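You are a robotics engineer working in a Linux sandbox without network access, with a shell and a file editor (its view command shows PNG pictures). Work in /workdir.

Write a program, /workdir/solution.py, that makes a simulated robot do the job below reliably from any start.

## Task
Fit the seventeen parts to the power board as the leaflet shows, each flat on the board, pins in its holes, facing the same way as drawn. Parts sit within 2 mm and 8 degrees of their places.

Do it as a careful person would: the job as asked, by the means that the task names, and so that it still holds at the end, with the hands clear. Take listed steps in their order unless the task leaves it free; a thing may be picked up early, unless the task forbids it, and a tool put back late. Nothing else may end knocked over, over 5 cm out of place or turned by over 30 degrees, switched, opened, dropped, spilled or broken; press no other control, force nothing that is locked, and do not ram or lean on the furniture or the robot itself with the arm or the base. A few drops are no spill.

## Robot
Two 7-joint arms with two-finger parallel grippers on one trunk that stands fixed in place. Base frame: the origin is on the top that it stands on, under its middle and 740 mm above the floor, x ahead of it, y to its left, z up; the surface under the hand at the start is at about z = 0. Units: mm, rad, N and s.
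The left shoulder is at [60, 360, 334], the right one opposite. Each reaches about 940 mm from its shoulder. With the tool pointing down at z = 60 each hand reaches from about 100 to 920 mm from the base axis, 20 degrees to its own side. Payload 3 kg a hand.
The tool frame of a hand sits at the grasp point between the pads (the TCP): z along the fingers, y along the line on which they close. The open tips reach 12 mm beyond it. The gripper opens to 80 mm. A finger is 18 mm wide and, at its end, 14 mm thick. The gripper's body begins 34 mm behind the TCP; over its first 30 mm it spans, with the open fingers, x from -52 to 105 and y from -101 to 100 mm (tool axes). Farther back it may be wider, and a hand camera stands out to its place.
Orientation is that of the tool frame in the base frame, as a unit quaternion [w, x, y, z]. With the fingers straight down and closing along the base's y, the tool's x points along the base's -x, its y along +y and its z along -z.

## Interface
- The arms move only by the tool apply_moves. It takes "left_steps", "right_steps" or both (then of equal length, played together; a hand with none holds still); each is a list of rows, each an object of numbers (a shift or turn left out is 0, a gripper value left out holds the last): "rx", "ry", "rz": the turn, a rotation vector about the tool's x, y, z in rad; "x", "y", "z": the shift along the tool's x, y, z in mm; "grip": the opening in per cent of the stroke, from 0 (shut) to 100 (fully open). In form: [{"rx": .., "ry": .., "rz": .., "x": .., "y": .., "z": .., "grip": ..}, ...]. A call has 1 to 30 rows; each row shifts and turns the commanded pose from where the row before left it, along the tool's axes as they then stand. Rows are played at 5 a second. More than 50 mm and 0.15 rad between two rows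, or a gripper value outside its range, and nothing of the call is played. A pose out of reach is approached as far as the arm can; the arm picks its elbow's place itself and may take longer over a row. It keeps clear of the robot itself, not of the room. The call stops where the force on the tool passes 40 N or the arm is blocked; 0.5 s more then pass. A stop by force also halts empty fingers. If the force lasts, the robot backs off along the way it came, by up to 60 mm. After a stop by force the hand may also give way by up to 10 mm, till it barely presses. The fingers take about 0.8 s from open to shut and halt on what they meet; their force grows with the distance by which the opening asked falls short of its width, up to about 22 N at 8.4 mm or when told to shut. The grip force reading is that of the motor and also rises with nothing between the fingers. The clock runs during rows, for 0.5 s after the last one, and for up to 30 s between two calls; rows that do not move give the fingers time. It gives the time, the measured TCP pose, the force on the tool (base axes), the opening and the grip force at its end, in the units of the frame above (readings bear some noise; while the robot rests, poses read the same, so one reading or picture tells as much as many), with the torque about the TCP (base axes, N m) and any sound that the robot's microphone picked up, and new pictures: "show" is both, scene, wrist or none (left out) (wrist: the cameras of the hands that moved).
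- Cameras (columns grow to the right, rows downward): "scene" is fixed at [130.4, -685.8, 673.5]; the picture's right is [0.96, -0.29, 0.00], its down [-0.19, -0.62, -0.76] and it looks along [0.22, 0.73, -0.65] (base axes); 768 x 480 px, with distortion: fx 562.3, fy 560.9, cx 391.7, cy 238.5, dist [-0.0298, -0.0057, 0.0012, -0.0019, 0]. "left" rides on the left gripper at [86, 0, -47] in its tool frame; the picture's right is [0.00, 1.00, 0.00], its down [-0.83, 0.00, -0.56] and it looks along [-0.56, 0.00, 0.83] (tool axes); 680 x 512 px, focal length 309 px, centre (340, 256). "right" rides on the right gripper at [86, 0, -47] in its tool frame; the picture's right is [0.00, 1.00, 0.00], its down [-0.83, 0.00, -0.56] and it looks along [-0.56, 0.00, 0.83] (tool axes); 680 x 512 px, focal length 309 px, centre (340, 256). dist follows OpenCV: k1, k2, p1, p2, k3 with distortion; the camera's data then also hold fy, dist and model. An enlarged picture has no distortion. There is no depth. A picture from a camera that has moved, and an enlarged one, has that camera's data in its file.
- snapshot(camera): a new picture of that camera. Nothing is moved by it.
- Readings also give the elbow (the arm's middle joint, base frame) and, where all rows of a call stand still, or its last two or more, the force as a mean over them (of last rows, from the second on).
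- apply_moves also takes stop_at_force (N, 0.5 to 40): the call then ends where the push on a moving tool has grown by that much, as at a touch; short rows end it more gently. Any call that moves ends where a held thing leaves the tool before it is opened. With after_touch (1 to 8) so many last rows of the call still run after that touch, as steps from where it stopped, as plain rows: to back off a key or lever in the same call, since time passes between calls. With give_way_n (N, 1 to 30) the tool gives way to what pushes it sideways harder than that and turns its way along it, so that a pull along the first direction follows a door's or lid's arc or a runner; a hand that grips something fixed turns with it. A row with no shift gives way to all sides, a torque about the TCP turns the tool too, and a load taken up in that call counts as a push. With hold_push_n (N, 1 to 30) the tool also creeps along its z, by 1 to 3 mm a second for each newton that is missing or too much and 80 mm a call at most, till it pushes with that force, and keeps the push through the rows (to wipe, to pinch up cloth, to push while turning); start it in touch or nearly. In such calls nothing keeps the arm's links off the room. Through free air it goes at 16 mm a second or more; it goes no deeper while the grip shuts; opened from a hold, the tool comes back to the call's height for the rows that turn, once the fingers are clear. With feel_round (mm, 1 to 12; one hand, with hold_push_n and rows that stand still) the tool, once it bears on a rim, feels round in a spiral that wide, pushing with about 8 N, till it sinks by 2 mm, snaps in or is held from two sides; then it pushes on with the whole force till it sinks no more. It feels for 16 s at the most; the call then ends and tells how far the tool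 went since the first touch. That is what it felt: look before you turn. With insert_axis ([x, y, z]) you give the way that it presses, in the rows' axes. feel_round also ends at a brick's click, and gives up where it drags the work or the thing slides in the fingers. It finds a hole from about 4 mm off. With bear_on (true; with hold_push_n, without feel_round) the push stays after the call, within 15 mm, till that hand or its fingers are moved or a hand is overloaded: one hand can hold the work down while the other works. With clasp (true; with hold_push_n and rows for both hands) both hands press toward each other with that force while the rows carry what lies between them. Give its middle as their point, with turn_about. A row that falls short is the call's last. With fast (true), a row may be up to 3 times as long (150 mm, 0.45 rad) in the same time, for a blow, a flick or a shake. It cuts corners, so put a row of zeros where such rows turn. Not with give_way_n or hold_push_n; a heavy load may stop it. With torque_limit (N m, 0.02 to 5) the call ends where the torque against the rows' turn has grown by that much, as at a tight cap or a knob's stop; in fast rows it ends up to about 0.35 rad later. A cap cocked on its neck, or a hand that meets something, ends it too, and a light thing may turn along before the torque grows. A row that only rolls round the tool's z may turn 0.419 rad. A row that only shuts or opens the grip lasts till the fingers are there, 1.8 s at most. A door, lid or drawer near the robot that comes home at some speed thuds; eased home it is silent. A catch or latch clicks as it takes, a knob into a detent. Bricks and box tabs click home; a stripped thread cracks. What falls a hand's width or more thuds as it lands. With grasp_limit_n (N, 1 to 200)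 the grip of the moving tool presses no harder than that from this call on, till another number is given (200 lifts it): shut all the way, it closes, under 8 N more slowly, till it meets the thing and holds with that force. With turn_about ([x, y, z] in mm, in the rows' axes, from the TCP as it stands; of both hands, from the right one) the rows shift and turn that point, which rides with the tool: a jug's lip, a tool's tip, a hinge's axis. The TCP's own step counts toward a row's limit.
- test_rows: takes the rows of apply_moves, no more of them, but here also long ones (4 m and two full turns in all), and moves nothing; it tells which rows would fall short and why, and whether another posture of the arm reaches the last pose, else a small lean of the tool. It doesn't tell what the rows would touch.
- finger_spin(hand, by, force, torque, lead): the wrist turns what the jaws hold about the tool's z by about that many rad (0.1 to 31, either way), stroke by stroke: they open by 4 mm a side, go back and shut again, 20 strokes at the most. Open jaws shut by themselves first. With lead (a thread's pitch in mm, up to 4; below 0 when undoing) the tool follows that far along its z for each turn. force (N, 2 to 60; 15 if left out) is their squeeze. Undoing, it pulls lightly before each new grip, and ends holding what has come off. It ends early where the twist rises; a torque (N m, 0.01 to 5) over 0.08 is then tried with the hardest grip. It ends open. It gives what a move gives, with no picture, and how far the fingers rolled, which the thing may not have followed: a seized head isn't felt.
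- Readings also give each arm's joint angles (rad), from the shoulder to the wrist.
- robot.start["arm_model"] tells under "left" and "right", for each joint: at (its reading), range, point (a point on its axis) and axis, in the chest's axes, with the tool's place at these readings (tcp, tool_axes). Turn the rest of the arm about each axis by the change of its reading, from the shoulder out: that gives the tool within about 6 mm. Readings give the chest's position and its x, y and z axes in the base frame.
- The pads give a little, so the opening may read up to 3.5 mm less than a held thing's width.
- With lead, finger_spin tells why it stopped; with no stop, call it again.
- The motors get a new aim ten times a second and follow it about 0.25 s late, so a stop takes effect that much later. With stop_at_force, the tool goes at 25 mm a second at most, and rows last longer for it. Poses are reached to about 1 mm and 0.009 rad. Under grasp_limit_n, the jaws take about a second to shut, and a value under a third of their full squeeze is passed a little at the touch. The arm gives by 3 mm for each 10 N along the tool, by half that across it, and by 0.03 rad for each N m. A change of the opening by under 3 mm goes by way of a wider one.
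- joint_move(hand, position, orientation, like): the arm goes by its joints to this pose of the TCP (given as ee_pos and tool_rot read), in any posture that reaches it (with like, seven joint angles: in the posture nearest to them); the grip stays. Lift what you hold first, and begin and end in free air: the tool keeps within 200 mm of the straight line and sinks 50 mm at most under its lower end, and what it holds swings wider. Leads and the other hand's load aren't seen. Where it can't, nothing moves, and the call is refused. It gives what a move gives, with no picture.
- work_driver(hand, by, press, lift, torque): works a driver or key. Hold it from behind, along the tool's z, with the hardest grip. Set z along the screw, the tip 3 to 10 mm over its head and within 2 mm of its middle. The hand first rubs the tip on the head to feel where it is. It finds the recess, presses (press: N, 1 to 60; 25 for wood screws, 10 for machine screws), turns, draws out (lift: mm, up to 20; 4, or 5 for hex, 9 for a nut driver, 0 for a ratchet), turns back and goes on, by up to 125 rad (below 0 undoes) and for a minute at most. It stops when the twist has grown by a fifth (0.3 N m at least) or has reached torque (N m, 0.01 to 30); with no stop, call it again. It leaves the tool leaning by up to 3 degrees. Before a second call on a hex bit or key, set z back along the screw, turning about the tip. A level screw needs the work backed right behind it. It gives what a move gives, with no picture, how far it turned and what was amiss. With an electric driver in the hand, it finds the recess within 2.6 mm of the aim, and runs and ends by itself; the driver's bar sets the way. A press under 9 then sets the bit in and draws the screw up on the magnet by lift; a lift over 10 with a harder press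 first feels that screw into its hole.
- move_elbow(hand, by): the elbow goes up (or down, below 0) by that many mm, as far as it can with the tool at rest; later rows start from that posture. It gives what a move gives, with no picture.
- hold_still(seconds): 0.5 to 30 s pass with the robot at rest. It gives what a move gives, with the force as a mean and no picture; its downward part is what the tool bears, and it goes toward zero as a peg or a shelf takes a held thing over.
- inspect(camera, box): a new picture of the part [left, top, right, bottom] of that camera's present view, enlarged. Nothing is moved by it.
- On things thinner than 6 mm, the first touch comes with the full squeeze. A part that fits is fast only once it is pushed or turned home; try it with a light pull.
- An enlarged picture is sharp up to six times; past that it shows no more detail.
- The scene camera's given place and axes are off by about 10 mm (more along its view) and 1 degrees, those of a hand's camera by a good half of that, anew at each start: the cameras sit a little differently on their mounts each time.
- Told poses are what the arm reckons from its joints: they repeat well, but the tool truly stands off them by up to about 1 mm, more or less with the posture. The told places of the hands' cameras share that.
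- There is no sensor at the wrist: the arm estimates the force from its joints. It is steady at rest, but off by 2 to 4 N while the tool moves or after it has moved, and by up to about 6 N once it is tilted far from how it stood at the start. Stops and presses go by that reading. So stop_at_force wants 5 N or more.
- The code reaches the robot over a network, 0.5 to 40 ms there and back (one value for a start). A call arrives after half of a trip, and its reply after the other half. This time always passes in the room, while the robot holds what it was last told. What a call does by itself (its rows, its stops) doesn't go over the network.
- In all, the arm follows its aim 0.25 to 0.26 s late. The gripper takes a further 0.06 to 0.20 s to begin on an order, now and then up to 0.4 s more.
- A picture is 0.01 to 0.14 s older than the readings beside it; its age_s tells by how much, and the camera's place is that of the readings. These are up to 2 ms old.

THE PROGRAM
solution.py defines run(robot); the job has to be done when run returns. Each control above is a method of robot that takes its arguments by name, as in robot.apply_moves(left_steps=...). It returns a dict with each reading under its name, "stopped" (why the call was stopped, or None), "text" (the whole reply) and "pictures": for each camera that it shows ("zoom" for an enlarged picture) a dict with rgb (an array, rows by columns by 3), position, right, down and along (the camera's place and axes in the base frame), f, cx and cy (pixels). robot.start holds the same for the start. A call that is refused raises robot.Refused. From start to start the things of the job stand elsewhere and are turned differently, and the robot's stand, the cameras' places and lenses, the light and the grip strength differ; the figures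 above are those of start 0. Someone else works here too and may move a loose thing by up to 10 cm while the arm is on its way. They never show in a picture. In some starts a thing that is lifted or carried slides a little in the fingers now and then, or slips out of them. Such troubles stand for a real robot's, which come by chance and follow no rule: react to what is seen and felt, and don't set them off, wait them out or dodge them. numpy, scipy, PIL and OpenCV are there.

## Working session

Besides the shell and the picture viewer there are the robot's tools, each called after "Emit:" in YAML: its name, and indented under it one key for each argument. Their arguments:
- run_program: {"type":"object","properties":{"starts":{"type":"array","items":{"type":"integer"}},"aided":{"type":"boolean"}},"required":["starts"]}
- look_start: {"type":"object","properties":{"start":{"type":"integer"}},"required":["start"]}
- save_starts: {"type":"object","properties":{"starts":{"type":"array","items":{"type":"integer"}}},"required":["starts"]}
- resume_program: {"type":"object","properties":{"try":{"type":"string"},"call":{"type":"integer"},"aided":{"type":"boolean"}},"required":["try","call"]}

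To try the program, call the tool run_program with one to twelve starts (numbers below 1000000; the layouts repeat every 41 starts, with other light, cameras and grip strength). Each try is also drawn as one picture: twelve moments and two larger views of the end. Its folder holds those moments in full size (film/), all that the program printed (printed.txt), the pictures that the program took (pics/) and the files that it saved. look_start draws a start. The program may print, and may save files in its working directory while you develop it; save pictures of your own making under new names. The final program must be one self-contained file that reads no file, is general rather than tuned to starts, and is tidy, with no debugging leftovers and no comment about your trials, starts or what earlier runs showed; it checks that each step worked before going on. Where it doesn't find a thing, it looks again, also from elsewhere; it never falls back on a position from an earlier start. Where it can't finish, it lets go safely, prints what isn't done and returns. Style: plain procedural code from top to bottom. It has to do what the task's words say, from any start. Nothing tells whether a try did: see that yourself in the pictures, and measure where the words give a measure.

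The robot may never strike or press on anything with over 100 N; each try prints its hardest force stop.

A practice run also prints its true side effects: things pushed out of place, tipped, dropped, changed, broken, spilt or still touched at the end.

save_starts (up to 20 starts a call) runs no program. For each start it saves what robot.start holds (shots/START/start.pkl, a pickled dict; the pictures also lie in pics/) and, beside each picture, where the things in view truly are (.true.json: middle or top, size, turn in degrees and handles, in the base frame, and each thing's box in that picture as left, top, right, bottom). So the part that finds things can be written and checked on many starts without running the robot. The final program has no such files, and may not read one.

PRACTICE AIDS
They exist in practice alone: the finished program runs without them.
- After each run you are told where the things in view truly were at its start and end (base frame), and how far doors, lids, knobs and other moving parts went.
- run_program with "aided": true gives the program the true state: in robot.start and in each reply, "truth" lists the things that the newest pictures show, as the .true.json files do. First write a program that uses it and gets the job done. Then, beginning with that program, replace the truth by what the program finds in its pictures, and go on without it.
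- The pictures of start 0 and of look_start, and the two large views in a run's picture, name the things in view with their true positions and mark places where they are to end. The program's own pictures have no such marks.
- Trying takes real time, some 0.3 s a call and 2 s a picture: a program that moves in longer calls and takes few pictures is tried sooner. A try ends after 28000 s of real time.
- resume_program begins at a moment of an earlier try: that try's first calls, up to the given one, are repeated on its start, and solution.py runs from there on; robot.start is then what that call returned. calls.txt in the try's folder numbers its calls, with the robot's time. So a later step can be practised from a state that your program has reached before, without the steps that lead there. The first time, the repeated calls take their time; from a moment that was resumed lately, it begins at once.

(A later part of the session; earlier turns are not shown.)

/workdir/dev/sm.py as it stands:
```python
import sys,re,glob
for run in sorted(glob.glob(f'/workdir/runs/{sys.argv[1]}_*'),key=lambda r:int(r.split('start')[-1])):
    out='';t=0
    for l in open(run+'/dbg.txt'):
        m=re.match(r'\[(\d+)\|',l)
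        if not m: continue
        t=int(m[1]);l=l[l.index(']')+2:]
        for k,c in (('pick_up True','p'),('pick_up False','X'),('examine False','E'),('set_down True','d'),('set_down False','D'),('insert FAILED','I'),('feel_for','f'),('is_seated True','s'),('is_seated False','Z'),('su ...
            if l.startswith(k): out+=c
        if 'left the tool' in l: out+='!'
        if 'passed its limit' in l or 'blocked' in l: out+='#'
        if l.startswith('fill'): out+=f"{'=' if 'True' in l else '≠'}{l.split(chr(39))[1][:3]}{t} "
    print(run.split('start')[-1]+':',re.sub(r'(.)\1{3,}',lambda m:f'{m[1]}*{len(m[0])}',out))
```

Emit:
run_program:
  starts: [504,505,506,507,508,509,510,511,513,514,515]

```text
start 504: the program ran to its end; ended at 1245 s after 1033 calls; force stops 0; side effects: none; picture: runs/045_start504/film.png
truly, at the start (base frame, mm): heat sink middle [230.0, 323.0, 7.0], turned 140.0 degrees; heat sink middle [295.0, 89.0, 18.0], turned 13.0 degrees; transformer middle [176.0, -7.0, 18.0], turned -97.0 degrees; striped relay middle [165.0, 157.0, 11.0], turned 114.0 degrees; striped relay middle [415.0, 48.0, 11.0], turned 26.0 degrees; striped relay middle [209.0, 150.0, 11.0], turned 5.0 degrees; terminal block middle [360.0, 303.0, 7.0], turned 107.0 degrees; terminal block middle [411.0, 303.0, 7.0], turned 0.0 degrees; terminal block middle [224.0, 222.0, 9.0], turned -101.0 degrees; can capacitor middle [213.0, -44.0, 11.0], turned 91.0 degrees; can capacitor middle [331.0, -501.0, 11.0], turned -2.0 degrees; ring choke middle [428.0, -327.0, 15.0], turned 30.0 degrees; film capacitor middle [172.0, -204.0, 6.0], turned 46.0 degrees; film capacitor middle [403.0, -192.0, 13.0], turned 14.0 degrees; round buzzer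 middle [220.0, -150.0, 8.0], turned -68.0 degrees; wide white socket middle [455.0, -421.0, 9.0], turned -149.0 degrees
truly, at the end (base frame, mm): heat sink middle [363.0, -46.0, 41.0], turned -90.0 degrees; heat sink middle [363.0, 8.0, 41.0], turned -89.0 degrees; transformer middle [361.0, -102.0, 37.0], turned -90.0 degrees; striped relay middle [312.0, -26.0, 30.0], turned -90.0 degrees; striped relay middle [312.0, -64.0, 30.0], turned -90.0 degrees; striped relay middle [312.0, 12.0, 30.0], turned -90.0 degrees; terminal block middle [263.0, -64.0, 30.0], turned -90.0 degrees; terminal block middle [263.0, -26.0, 30.0], turned -90.0 degrees; terminal block middle [263.0, 12.0, 30.0], turned -90.0 degrees; can capacitor middle [364.0, -155.0, 38.0], turned -91.0 degrees; can capacitor middle [324.0, -177.0, 38.0], turned -91.0 degrees; ring choke middle [312.0, -102.0, 35.0], turned 90.0 degrees; film capacitor middle [267.0, -134.0, 32.0], turned -90.0 degrees; film capacitor middle [267.0, -102.0, 32.0], turned 90.0 degrees; round buzzer middle [315.0, -138.0, 28.0], turned -91.0 degrees; wide white socket middle [286.0, -175.0, 28.0], turned 90.0 degrees
All seventeen parts are fitted.
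1245 154 243

start 505: the program ran to its end; ended at 1518 s after 1139 calls; force stops 0; side effects: none; picture: runs/045_start505/film.png
truly, at the start (base frame, mm): heat sink middle [263.0, 252.0, 7.0], turned 107.0 degrees; heat sink middle [329.0, 239.0, 7.0], turned 37.0 degrees; transformer middle [202.0, 57.0, 20.0], turned 125.0 degrees; striped relay middle [179.0, 175.0, 11.0], turned -156.0 degrees; striped relay middle [414.0, 71.0, 11.0], turned -31.0 degrees; striped relay middle [215.0, -119.0, 8.0], turned -25.0 degrees; terminal block middle [411.0, -17.0, 7.0], turned 41.0 degrees; terminal block middle [432.0, 140.0, 7.0], turned -33.0 degrees; terminal block middle [179.0, 143.0, 7.0], turned 27.0 degrees; can capacitor middle [428.0, -278.0, 11.0], turned 23.0 degrees; ring choke middle [202.0, -404.0, 15.0], turned -103.0 degrees; film capacitor middle [161.0, -227.0, 6.0], turned -69.0 degrees; film capacitor middle [305.0, -437.0, 27.0], turned 29.0 degrees; round buzzer middle [283.0, -513.0, 8.0], turned 34.0 degrees; wide white socket middle [226.0, -247.0, 9.0], turned -123.0 degrees; small red socket middle [422.0, -523.0, 5.0], turned 138.0 degrees
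truly, at the end (base frame, mm): heat sink middle [363.0, -42.0, 41.0], turned -89.0 degrees; heat sink middle [363.0, -96.0, 41.0], turned -89.0 degrees; transformer middle [361.0, -152.0, 37.0], turned -90.0 degrees; striped relay middle [312.0, -76.0, 30.0], turned -90.0 degrees; striped relay middle [312.0, -38.0, 30.0], turned -90.0 degrees; striped relay middle [312.0, -114.0, 30.0], turned -90.0 degrees; terminal block middle [263.0, -76.0, 30.0], turned -90.0 degrees; terminal block middle [263.0, -38.0, 30.0], turned -90.0 degrees; terminal block middle [263.0, -114.0, 30.0], turned -90.0 degrees; can capacitor middle [364.0, -205.0, 38.0], turned -88.0 degrees; can capacitor middle [324.0, -227.0, 38.0], turned -91.0 degrees; ring choke middle [312.0, -152.0, 35.0], turned 90.0 degrees; film capacitor middle [267.0, -184.0, 32.0], turned -90.0 degrees; film capacitor middle [267.0, -152.0, 32.0], turned 89.0 degrees; round buzzer middle [315.0, -188.0, 28.0], turned 93.0 degrees; wide white socket middle [286.0, -225.0, 28.0], turned -89.0 degrees
All seventeen parts are fitted.
1518 201 261

start 506: the program ran to its end; ended at 1504 s after 1176 calls; force stops 0; side effects: none; picture: runs/045_start506/film.png
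truly, at the start (base frame, mm): heat sink middle [182.0, 105.0, 7.0], turned -80.0 degrees; heat sink middle [403.0, 23.0, 17.0], turned -89.0 degrees; transformer middle [388.0, 393.0, 18.0], turned 125.0 degrees; striped relay middle [411.0, 340.0, 11.0], turned 155.0 degrees; striped relay middle [216.0, 203.0, 11.0], turned -131.0 degrees; striped relay middle [185.0, 26.0, 11.0], turned 64.0 degrees; terminal block middle [234.0, 388.0, 7.0], turned 31.0 degrees; terminal block middle [294.0, 396.0, 7.0], turned -133.0 degrees; terminal block middle [152.0, 225.0, 7.0], turned 77.0 degrees; can capacitor middle [227.0, -370.0, 11.0], turned 145.0 degrees; can capacitor middle [429.0, -273.0, 11.0], turned 85.0 degrees; ring choke middle [282.0, -344.0, 15.0], turned 176.0 degrees; film capacitor middle [340.0, -139.0, 13.0], turned -174.0 degrees; film capacitor middle [198.0, -106.0, 6.0], turned 66.0 degrees; round buzzer middle [234.0, -138.0, 8.0], turned -118.0 degrees; wide white socket middle [210.0, -46.0, 9.0], turned -173.0 degrees
truly, at the end (base frame, mm): heat sink middle [363.0, 108.0, 41.0], turned -89.0 degrees; heat sink middle [363.0, 54.0, 41.0], turned -90.0 degrees; transformer middle [361.0, -2.0, 37.0], turned -90.0 degrees; striped relay middle [312.0, 36.0, 30.0], turned -90.0 degrees; striped relay middle [312.0, 112.0, 30.0], turned -90.0 degrees; striped relay middle [312.0, 74.0, 30.0], turned -90.0 degrees; terminal block middle [263.0, 36.0, 30.0], turned -90.0 degrees; terminal block middle [263.0, 112.0, 30.0], turned -89.0 degrees; terminal block middle [263.0, 74.0, 30.0], turned -90.0 degrees; can capacitor middle [324.0, -77.0, 38.0], turned -93.0 degrees; can capacitor middle [364.0, -55.0, 38.0], turned -89.0 degrees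; ring choke middle [312.0, -2.0, 35.0], turned -90.0 degrees; film capacitor middle [267.0, -2.0, 32.0], turned -90.0 degrees; film capacitor middle [267.0, -34.0, 32.0], turned -90.0 degrees; round buzzer middle [315.0, -38.0, 28.0], turned 89.0 degrees; wide white socket middle [286.0, -75.0, 28.0], turned 89.0 degrees
All seventeen parts are fitted.
1504 209 268

start 507: the program ran to its end; ended at 1578 s after 1191 calls; force stops 0; side effects: none; picture: runs/045_start507/film.png
truly, at the start (base frame, mm): heat sink middle [466.0, -8.0, 7.0], turned 15.0 degrees; heat sink middle [183.0, -193.0, 7.0], turned -101.0 degrees; striped relay middle [308.0, 89.0, 11.0], turned 88.0 degrees; striped relay middle [467.0, -56.0, 8.0], turned 98.0 degrees; striped relay middle [411.0, -243.0, 11.0], turned 14.0 degrees; terminal block middle [215.0, -25.0, 7.0], turned -102.0 degrees; terminal block middle [421.0, -78.0, 7.0], turned -157.0 degrees; terminal block middle [406.0, -353.0, 7.0], turned -93.0 degrees; can capacitor middle [320.0, -646.0, 11.0], turned 170.0 degrees; ring choke middle [451.0, -627.0, 15.0], turned 70.0 degrees; film capacitor middle [360.0, -435.0, 12.0], turned 50.0 degrees; film capacitor middle [353.0, -659.0, 6.0], turned 19.0 degrees; round buzzer middle [231.0, -491.0, 22.0], turned 131.0 degrees; wide white socket middle [429.0, -268.0, 5.0], turned 11.0 degrees; small red socket middle [415.0, -511.0, 5.0], turned 163.0 degrees; pink kitting pad middle [199.0, -529.0, 9.0], turned -65.0 degrees
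truly, at the end (base frame, mm): heat sink middle [363.0, -192.0, 41.0], turned -90.0 degrees; heat sink middle [363.0, -246.0, 41.0], turned -90.0 degrees; transformer middle [361.0, -302.0, 37.0], turned -90.0 degrees; striped relay middle [312.0, -226.0, 30.0], turned -90.0 degrees; striped relay middle [312.0, -264.0, 30.0], turned -90.0 degrees; striped relay middle [312.0, -188.0, 30.0], turned -90.0 degrees; terminal block middle [263.0, -264.0, 30.0], turned -90.0 degrees; terminal block middle [263.0, -188.0, 30.0], turned -90.0 degrees; terminal block middle [263.0, -226.0, 30.0], turned -90.0 degrees; can capacitor middle [364.0, -355.0, 38.0], turned -88.0 degrees; can capacitor middle [324.0, -377.0, 38.0], turned -91.0 degrees; ring choke middle [312.0, -302.0, 35.0], turned 90.0 degrees; film capacitor middle [267.0, -302.0, 32.0], turned 90.0 degrees; film capacitor middle [267.0, -334.0, 32.0], turned -90.0 degrees; round buzzer middle [315.0, -338.0, 28.0], turned 89.0 degrees; wide white socket middle [286.0, -375.0, 28.0], turned 90.0 degrees
All seventeen parts are fitted.
1578 183 268

start 508: the program ran to its end; ended at 1546 s after 1216 calls; force stops 0; side effects: none; picture: runs/045_start508/film.png
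truly, at the start (base frame, mm): heat sink middle [195.0, 215.0, 17.0], turned 127.0 degrees; heat sink middle [185.0, 41.0, 7.0], turned 64.0 degrees; transformer middle [436.0, 231.0, 18.0], turned -141.0 degrees; striped relay middle [216.0, 15.0, 8.0], turned -106.0 degrees; striped relay middle [195.0, -48.0, 11.0], turned 54.0 degrees; striped relay middle [386.0, 287.0, 11.0], turned 131.0 degrees; terminal block middle [287.0, 108.0, 24.0], turned 93.0 degrees; terminal block middle [406.0, 64.0, 7.0], turned -72.0 degrees; terminal block middle [257.0, 287.0, 7.0], turned -115.0 degrees; can capacitor middle [420.0, 26.0, 11.0], turned -90.0 degrees; can capacitor middle [204.0, -117.0, 11.0], turned 123.0 degrees; ring choke middle [334.0, -246.0, 15.0], turned -89.0 degrees; film capacitor middle [206.0, -214.0, 6.0], turned -89.0 degrees; film capacitor middle [204.0, -333.0, 6.0], turned -30.0 degrees; round buzzer middle [397.0, -446.0, 8.0], turned -47.0 degrees; wide white socket middle [407.0, -213.0, 5.0], turned -101.0 degrees
truly, at the end (base frame, mm): heat sink middle [363.0, 8.0, 41.0], turned -90.0 degrees; heat sink middle [363.0, -46.0, 41.0], turned -89.0 degrees; transformer middle [361.0, -102.0, 37.0], turned -90.0 degrees; striped relay middle [312.0, -64.0, 30.0], turned -90.0 degrees; striped relay middle [312.0, -26.0, 30.0], turned -90.0 degrees; striped relay middle [312.0, 12.0, 30.0], turned -90.0 degrees; terminal block middle [263.0, 12.0, 30.0], turned -90.0 degrees; terminal block middle [263.0, -64.0, 30.0], turned -90.0 degrees; terminal block middle [263.0, -26.0, 30.0], turned -90.0 degrees; can capacitor middle [364.0, -155.0, 38.0], turned -88.0 degrees; can capacitor middle [324.0, -177.0, 38.0], turned -90.0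 degrees; ring choke middle [312.0, -102.0, 35.0], turned -90.0 degrees; film capacitor middle [267.0, -134.0, 32.0], turned 90.0 degrees; film capacitor middle [267.0, -102.0, 32.0], turned -90.0 degrees; round buzzer middle [315.0, -138.0, 28.0], turned -87.0 degrees; wide white socket middle [286.0, -175.0, 28.0], turned -89.0 degrees
All seventeen parts are fitted.
1546 201 272

start 509: the program ran to its end; ended at 1423 s after 1145 calls; force stops 0; side effects: none; picture: runs/045_start509/film.png
truly, at the start (base frame, mm): heat sink middle [229.0, 70.0, 17.0], turned 90.0 degrees; heat sink middle [234.0, 30.0, 13.0], turned 178.0 degrees; transformer middle [381.0, 252.0, 18.0], turned -41.0 degrees; striped relay middle [198.0, 196.0, 11.0], turned -121.0 degrees; striped relay middle [314.0, 55.0, 24.0], turned -125.0 degrees; striped relay middle [424.0, -46.0, 15.0], turned -84.0 degrees; terminal block middle [166.0, -30.0, 7.0], turned -174.0 degrees; terminal block middle [278.0, 265.0, 7.0], turned 122.0 degrees; terminal block middle [424.0, 119.0, 7.0], turned -149.0 degrees; can capacitor middle [161.0, -178.0, 11.0], turned 26.0 degrees; can capacitor middle [476.0, -450.0, 11.0], turned 22.0 degrees; ring choke middle [416.0, -515.0, 15.0], turned 104.0 degrees; film capacitor middle [220.0, -331.0, 6.0], turned -120.0 degrees; film capacitor middle [227.0, -281.0, 13.0], turned -101.0 degrees; round buzzer middle [418.0, -242.0, 8.0], turned 34.0 degrees; wide white socket middle [183.0, -222.0, 9.0], turned -47.0 degrees
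truly, at the end (base frame, mm): heat sink middle [363.0, -42.0, 41.0], turned -89.0 degrees; heat sink middle [363.0, -96.0, 41.0], turned -90.0 degrees; transformer middle [361.0, -152.0, 37.0], turned -90.0 degrees; striped relay middle [312.0, -76.0, 30.0], turned -90.0 degrees; striped relay middle [312.0, -38.0, 30.0], turned -90.0 degrees; striped relay middle [312.0, -114.0, 30.0], turned -90.0 degrees; terminal block middle [263.0, -76.0, 30.0], turned -90.0 degrees; terminal block middle [263.0, -114.0, 30.0], turned -90.0 degrees; terminal block middle [263.0, -38.0, 30.0], turned -90.0 degrees; can capacitor middle [324.0, -227.0, 38.0], turned -87.0 degrees; can capacitor middle [364.0, -205.0, 38.0], turned -88.0 degrees; ring choke middle [312.0, -152.0, 35.0], turned 90.0 degrees; film capacitor middle [267.0, -184.0, 32.0], turned -90.0 degrees; film capacitor middle [267.0, -152.0, 32.0], turned -90.0 degrees; round buzzer middle [315.0, -188.0, 28.0], turned -90.0 degrees; wide white socket middle [286.0, -225.0, 28.0], turned -90.0 degrees
All seventeen parts are fitted.
1423 211 262

start 510: the program ran to its end; ended at 1494 s after 1182 calls; force stops 0; side effects: none; picture: runs/045_start510/film.png
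truly, at the start (base frame, mm): heat sink middle [208.0, -62.0, 7.0], turned 163.0 degrees; heat sink middle [338.0, -208.0, 20.0], turned 31.0 degrees; transformer middle [179.0, -260.0, 18.0], turned 64.0 degrees; striped relay middle [439.0, -4.0, 11.0], turned -1.0 degrees; striped relay middle [177.0, -46.0, 11.0], turned -94.0 degrees; striped relay middle [382.0, 20.0, 11.0], turned -108.0 degrees; terminal block middle [285.0, -216.0, 12.0], turned -78.0 degrees; terminal block middle [221.0, -108.0, 7.0], turned -19.0 degrees; terminal block middle [428.0, -305.0, 7.0], turned -123.0 degrees; can capacitor middle [206.0, -613.0, 11.0], turned 90.0 degrees; ring choke middle [426.0, -470.0, 15.0], turned -88.0 degrees; film capacitor middle [419.0, -699.0, 6.0], turned 140.0 degrees; film capacitor middle [184.0, -469.0, 6.0], turned 86.0 degrees; round buzzer middle [364.0, -770.0, 8.0], turned 159.0 degrees; wide white socket middle [323.0, -527.0, 9.0], turned -6.0 degrees; small red socket middle [406.0, -410.0, 5.0], turned 91.0 degrees
truly, at the end (base frame, mm): heat sink middle [363.0, -346.0, 41.0], turned -89.0 degrees; heat sink middle [363.0, -292.0, 41.0], turned -89.0 degrees; transformer middle [361.0, -402.0, 37.0], turned -90.0 degrees; striped relay middle [312.0, -288.0, 30.0], turned -90.0 degrees; striped relay middle [312.0, -326.0, 30.0], turned -90.0 degrees; striped relay middle [312.0, -364.0, 30.0], turned -90.0 degrees; terminal block middle [263.0, -288.0, 30.0], turned -90.0 degrees; terminal block middle [263.0, -326.0, 30.0], turned -90.0 degrees; terminal block middle [263.0, -364.0, 30.0], turned -90.0 degrees; can capacitor middle [324.0, -477.0, 38.0], turned -92.0 degrees; can capacitor middle [364.0, -455.0, 38.0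], turned -93.0 degrees; ring choke middle [312.0, -402.0, 35.0], turned -90.0 degrees; film capacitor middle [267.0, -402.0, 32.0], turned -90.0 degrees; film capacitor middle [267.0, -434.0, 32.0], turned 91.0 degrees; round buzzer middle [315.0, -438.0, 28.0], turned -92.0 degrees; wide white socket middle [286.0, -475.0, 28.0], turned 90.0 degrees
All seventeen parts are fitted.
1494 214 278

start 511: the program ran to its end; ended at 1426 s after 1113 calls; force stops 0; side effects: none; picture: runs/045_start511/film.png
truly, at the start (base frame, mm): heat sink middle [395.0, 167.0, 19.0], turned 144.0 degrees; heat sink middle [461.0, 258.0, 7.0], turned 7.0 degrees; transformer middle [196.0, 332.0, 18.0], turned -136.0 degrees; striped relay middle [180.0, 263.0, 11.0], turned -150.0 degrees; striped relay middle [174.0, 47.0, 11.0], turned 114.0 degrees; striped relay middle [416.0, 13.0, 8.0], turned 141.0 degrees; terminal block middle [328.0, 398.0, 7.0], turned -38.0 degrees; terminal block middle [463.0, 356.0, 7.0], turned -130.0 degrees; terminal block middle [385.0, 237.0, 24.0], turned -96.0 degrees; can capacitor middle [327.0, -350.0, 11.0], turned 174.0 degrees; can capacitor middle [382.0, -385.0, 11.0], turned -53.0 degrees; ring choke middle [280.0, -375.0, 15.0], turned 121.0 degrees; film capacitor middle [428.0, -143.0, 13.0], turned -28.0 degrees; film capacitor middle [222.0, -69.0, 10.0], turned 170.0 degrees; round buzzer middle [364.0, -374.0, 8.0], turned -4.0 degrees; wide white socket middle [200.0, -304.0, 9.0], turned 160.0 degrees
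truly, at the end (base frame, mm): heat sink middle [363.0, 108.0, 41.0], turned -89.0 degrees; heat sink middle [363.0, 54.0, 41.0], turned -90.0 degrees; transformer middle [361.0, -2.0, 37.0], turned -90.0 degrees; striped relay middle [312.0, 74.0, 30.0], turned -90.0 degrees; striped relay middle [312.0, 112.0, 30.0], turned -90.0 degrees; striped relay middle [312.0, 36.0, 30.0], turned -90.0 degrees; terminal block middle [263.0, 36.0, 30.0], turned -90.0 degrees; terminal block middle [263.0, 74.0, 30.0], turned -90.0 degrees; terminal block middle [263.0, 112.0, 30.0], turned -90.0 degrees; can capacitor middle [364.0, -55.0, 38.0], turned -91.0 degrees; can capacitor middle [324.0, -77.0, 38.0], turned -88.0 degrees; ring choke middle [312.0, -2.0, 35.0], turned -90.0 degrees; film capacitor middle [267.0, -2.0, 32.0], turned 90.0 degrees; film capacitor middle [267.0, -34.0, 32.0], turned 90.0 degrees; round buzzer middle [315.0, -38.0, 28.0], turned 91.0 degrees; wide white socket middle [286.0, -75.0, 28.0], turned -90.0 degrees
All seventeen parts are fitted.
1426 165 248

start 513: the program ran to its end; ended at 1470 s after 1146 calls; force stops 0; side effects: none; picture: runs/045_start513/film.png
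truly, at the start (base frame, mm): heat sink middle [353.0, 392.0, 7.0], turned 21.0 degrees; heat sink middle [402.0, 223.0, 19.0], turned -90.0 degrees; transformer middle [229.0, 425.0, 18.0], turned 173.0 degrees; striped relay middle [205.0, 310.0, 11.0], turned -102.0 degrees; striped relay middle [233.0, 362.0, 11.0], turned -43.0 degrees; striped relay middle [368.0, 338.0, 24.0], turned 10.0 degrees; terminal block middle [296.0, 175.0, 9.0], turned 0.0 degrees; terminal block middle [451.0, 343.0, 7.0], turned -105.0 degrees; terminal block middle [174.0, 208.0, 7.0], turned -40.0 degrees; can capacitor middle [175.0, 39.0, 11.0], turned -17.0 degrees; can capacitor middle [324.0, -131.0, 18.0], turned -74.0 degrees; ring choke middle [217.0, -135.0, 11.0], turned 157.0 degrees; film capacitor middle [211.0, -102.0, 6.0], turned -172.0 degrees; film capacitor middle [167.0, -66.0, 6.0], turned 115.0 degrees; round buzzer middle [136.0, -202.0, 8.0], turned 58.0 degrees; wide white socket middle [433.0, -313.0, 9.0], turned -132.0 degrees
truly, at the end (base frame, mm): heat sink middle [363.0, 54.0, 41.0], turned -89.0 degrees; heat sink middle [363.0, 108.0, 41.0], turned -89.0 degrees; transformer middle [361.0, -2.0, 37.0], turned -90.0 degrees; striped relay middle [312.0, 74.0, 30.0], turned -90.0 degrees; striped relay middle [312.0, 36.0, 30.0], turned -90.0 degrees; striped relay middle [312.0, 112.0, 30.0], turned -90.0 degrees; terminal block middle [263.0, 112.0, 30.0], turned -90.0 degrees; terminal block middle [263.0, 74.0, 30.0], turned -90.0 degrees; terminal block middle [263.0, 36.0, 30.0], turned -92.0 degrees; can capacitor middle [364.0, -55.0, 38.0], turned -87.0 degrees; can capacitor middle [324.0, -77.0, 38.0], turned -89.0 degrees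; ring choke middle [312.0, -2.0, 35.0], turned 90.0 degrees; film capacitor middle [267.0, -2.0, 32.0], turned -90.0 degrees; film capacitor middle [267.0, -34.0, 32.0], turned -89.0 degrees; round buzzer middle [315.0, -38.0, 28.0], turned 91.0 degrees; wide white socket middle [286.0, -75.0, 28.0], turned 90.0 degrees
All seventeen parts are fitted.
1470 222 258

start 514: the program ran to its end; ended at 1418 s after 1157 calls; force stops 0; side effects: none; picture: runs/045_start514/film.png
truly, at the start (base frame, mm): heat sink middle [234.0, 213.0, 19.0], turned -23.0 degrees; heat sink middle [394.0, 282.0, 12.0], turned -81.0 degrees; transformer middle [174.0, 185.0, 18.0], turned 42.0 degrees; striped relay middle [198.0, 116.0, 11.0], turned 32.0 degrees; striped relay middle [415.0, 109.0, 11.0], turned 45.0 degrees; striped relay middle [424.0, 54.0, 11.0], turned -157.0 degrees; terminal block middle [475.0, 349.0, 7.0], turned 120.0 degrees; terminal block middle [382.0, 367.0, 7.0], turned 102.0 degrees; terminal block middle [404.0, 242.0, 7.0], turned 93.0 degrees; can capacitor middle [421.0, -329.0, 11.0], turned -61.0 degrees; can capacitor middle [212.0, -96.0, 11.0], turned -90.0 degrees; ring choke middle [179.0, -246.0, 15.0], turned -172.0 degrees; film capacitor middle [207.0, -263.0, 6.0], turned -170.0 degrees; film capacitor middle [410.0, -127.0, 6.0], turned -93.0 degrees; round buzzer middle [247.0, -138.0, 8.0], turned -178.0 degrees; wide white socket middle [449.0, -225.0, 9.0], turned 139.0 degrees
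truly, at the end (base frame, mm): heat sink middle [363.0, 108.0, 41.0], turned -90.0 degrees; heat sink middle [363.0, 54.0, 41.0], turned -89.0 degrees; transformer middle [361.0, -2.0, 37.0], turned -90.0 degrees; striped relay middle [312.0, 112.0, 30.0], turned -90.0 degrees; striped relay middle [312.0, 36.0, 30.0], turned -90.0 degrees; striped relay middle [312.0, 74.0, 30.0], turned -90.0 degrees; terminal block middle [263.0, 112.0, 30.0], turned -90.0 degrees; terminal block middle [263.0, 36.0, 30.0], turned -90.0 degrees; terminal block middle [263.0, 74.0, 30.0], turned -90.0 degrees; can capacitor middle [364.0, -55.0, 38.0], turned -89.0 degrees; can capacitor middle [324.0, -77.0, 38.0], turned -87.0 degrees; ring choke middle [312.0, -2.0, 35.0], turned -90.0 degrees; film capacitor middle [267.0, -34.0, 32.0], turned -91.0 degrees; film capacitor middle [267.0, -2.0, 32.0], turned 90.0 degrees; round buzzer middle [315.0, -38.0, 28.0], turned 89.0 degrees; wide white socket middle [286.0, -75.0, 28.0], turned 91.0 degrees
All seventeen parts are fitted.
1418 214 258

start 515: the program ran to its end; ended at 2010 s after 1547 calls; force stops 0; side effects: none; picture: runs/045_start515/film.png
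truly, at the start (base frame, mm): heat sink middle [205.0, 146.0, 7.0], turned -161.0 degrees; heat sink middle [355.0, 376.0, 17.0], turned -14.0 degrees; transformer middle [178.0, 370.0, 18.0], turned 37.0 degrees; striped relay middle [420.0, 311.0, 11.0], turned 23.0 degrees; striped relay middle [183.0, 292.0, 11.0], turned -110.0 degrees; striped relay middle [413.0, 77.0, 11.0], turned -90.0 degrees; terminal block middle [295.0, 443.0, 7.0], turned 32.0 degrees; terminal block middle [433.0, 212.0, 7.0], turned -68.0 degrees; terminal block middle [413.0, 154.0, 7.0], turned 92.0 degrees; can capacitor middle [445.0, -279.0, 11.0], turned -141.0 degrees; can capacitor middle [266.0, -160.0, 32.0], turned -63.0 degrees; ring choke middle [316.0, -353.0, 15.0], turned 101.0 degrees; film capacitor middle [209.0, -224.0, 6.0], turned 149.0 degrees; film capacitor middle [205.0, 52.0, 13.0], turned 91.0 degrees; round buzzer middle [305.0, -135.0, 8.0], turned -124.0 degrees; wide white socket middle [183.0, -3.0, 9.0], turned 165.0 degrees
truly, at the end (base frame, mm): heat sink middle [363.0, 54.0, 41.0], turned -89.0 degrees; heat sink middle [363.0, 108.0, 41.0], turned -90.0 degrees; transformer middle [361.0, -2.0, 37.0], turned -90.0 degrees; striped relay middle [312.0, 74.0, 30.0], turned -90.0 degrees; striped relay middle [312.0, 112.0, 30.0], turned -90.0 degrees; striped relay middle [312.0, 36.0, 30.0], turned -90.0 degrees; terminal block middle [263.0, 74.0, 30.0], turned -90.0 degrees; terminal block middle [263.0, 112.0, 30.0], turned -91.0 degrees; terminal block middle [263.0, 36.0, 30.0], turned -90.0 degrees; can capacitor middle [364.0, -55.0, 38.0], turned -90.0 degrees; can capacitor middle [324.0, -77.0, 38.0], turned -91.0 degrees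; ring choke middle [312.0, -2.0, 35.0], turned -90.0 degrees; film capacitor middle [267.0, -34.0, 32.0], turned -90.0 degrees; film capacitor middle [267.0, -2.0, 32.0], turned 90.0 degrees; round buzzer middle [315.0, -38.0, 28.0], turned -89.0 degrees; wide white socket middle [286.0, -75.0, 28.0], turned -90.0 degrees
All seventeen parts are fitted.
2010 264 358
```

```bash
cd /workdir; python3 dev/sm.py 045
```

```text
504: Vps=buz203 RpdXEps=whi330 pdpRRs=red423 sssps=ter472 pfs=ter522 pdpsps=ter639 sssps=rel684 ps=rel720 pZ=rel760 s*6ps=cho809 ps=fil844 pdps=fil921 s*6ps=tra964 ps=can1016 pdps=can1103 s*9ps=hea1165 ps=hea1215 s*17
505: VXpfs=buz261 pfs=whi308 ps=red359 sssNpsps=ter466 pdps=ter553 pdpsps=ter692 sssNps=rel759 ps=rel805 pdpZ=rel902 s*6NpRs=cho970 hhXpRRs=fil1082 pRs=fil1136 s*6pRdps=tra1231 ps=can1286 pdps=can1381 s*9ps=hea1435 ps=hea1493 s*17
506: VEXps=buz251 pdps=whi326 pdpfhfs=red445 ssspdps=ter541 pdps=ter632 pdpsps=ter745 sssps=rel789 ps=rel828 ps=rel871 s*6pRs=cho933 pdps=fil1020 pdps=fil1096 s*6ps=tra1151 pRdps=can1253 psps=can1338 s*9pdps=hea1438 ps=hea1477 s*17
507: VhhhpRfshhpRRfs=buz315 Xpdps=whi437 pdps=red529 sssps=ter598 ps=ter649 pdpsps=ter769 sssps=rel810 ps=rel849 pdps=rel932 s*6ps=cho982 pffIffIsps=fil1107 pdps=fil1202 s*6ps=tra1264 XpRRs=can1327 ps=can1379 s*9ps=hea1439 pdps=hea1540 s*17
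508: VpRdps=buz259 pdps=whi343 ps=red379 sssps=ter442 pdps=ter515 pdpsps=ter634 sssps=rel683 ps=rel726 pdps=rel808 s*6pZ=cho873 ps=fil922 pRdps=fil1012 s*6ps=tra1060 pdpfsps=can1193 pdps=can1278 s*9pdps=hea1378 pdpfspRs=hea1517 s*17
509: Vps=buz221 pdps=whi308 pdps=red392 ssspdpsps=ter526 ps=ter574 pdpfsps=ter695 sssps=rel756 ps=rel797 pdpspZ=rel898 s*6ps=cho948 pdps=fil1024 pdpRs=fil1102 s*6ps=tra1152 pdpRs=can1243 ps=can1294 s*9ps=hea1352 ps=hea1398 s*17
510: Vps=buz198 pRRs=whi246 pdps=red334 ssspdps=ter440 pdpsps=ter544 pdpsps=ter673 ssspZ=rel728 ps=rel764 ps=rel802 s*6EpdpZ=cho924 pffsps=fil1027 ps=fil1072 s*6ps=tra1119 ps=can1164 p!Ips=can1256 s*9pRRRdps=hea1387 pdps=hea1470 s*17
511: Vpdps=buz241 pdps=whi339 pfs=red404 sssps=ter460 ps=ter517 pdpspRs=ter649 sssps=rel699 ps=rel738 pdps=rel841 s*6ps=cho897 pdps=fil990 ps=fil1032 s*6ps=tra1079 pRs=can1131 psps=can1217 s*9pdps=hea1315 pdps=hea1398 s*17
513: Vpfffs=buz241 pdps=whi317 pdps=red412 ssspdps=ter505 pdps=ter597 pdpsps=ter719 ssshps=rel785 ps=rel819 pZ=rel878 s*6pRdps=cho968 pdps=fil1058 pdps=fil1134 s*6ps=tra1189 ps=can1227 pdpfs=can1333 s*9ps=hea1382 pfs=hea1442 s*17
514: Vpdps=buz252 pdps=whi330 pdps=red410 ssspZ=ter472 ps=ter518 pdpsps=ter641 ssspfs=rel698 ps=rel727 ps=rel764 s*6ps=cho809 pdps=fil891 pdps=fil969 s*6ps=tra1022 pdpfs=can1135 psps=can1226 s*9pdps=hea1334 pRRRs=hea1390 s*17
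515: Vpspspfhs=buz289 pdps=whi380 pdps=red480 ssspdp!VIpdpsps=ter826 pdps=ter918 pRRd!XpdpspR!IpdpspRs=ter1238 sssps=rel1292 ps=rel1333 ps=rel1364 s*6ps=cho1419 pdps=fil1498 pdps=fil1581 s*6ps=tra1640 ps=can1698 pdpfsps=can1842 s*9ps=hea1894 pdps=hea1982 s*17
```

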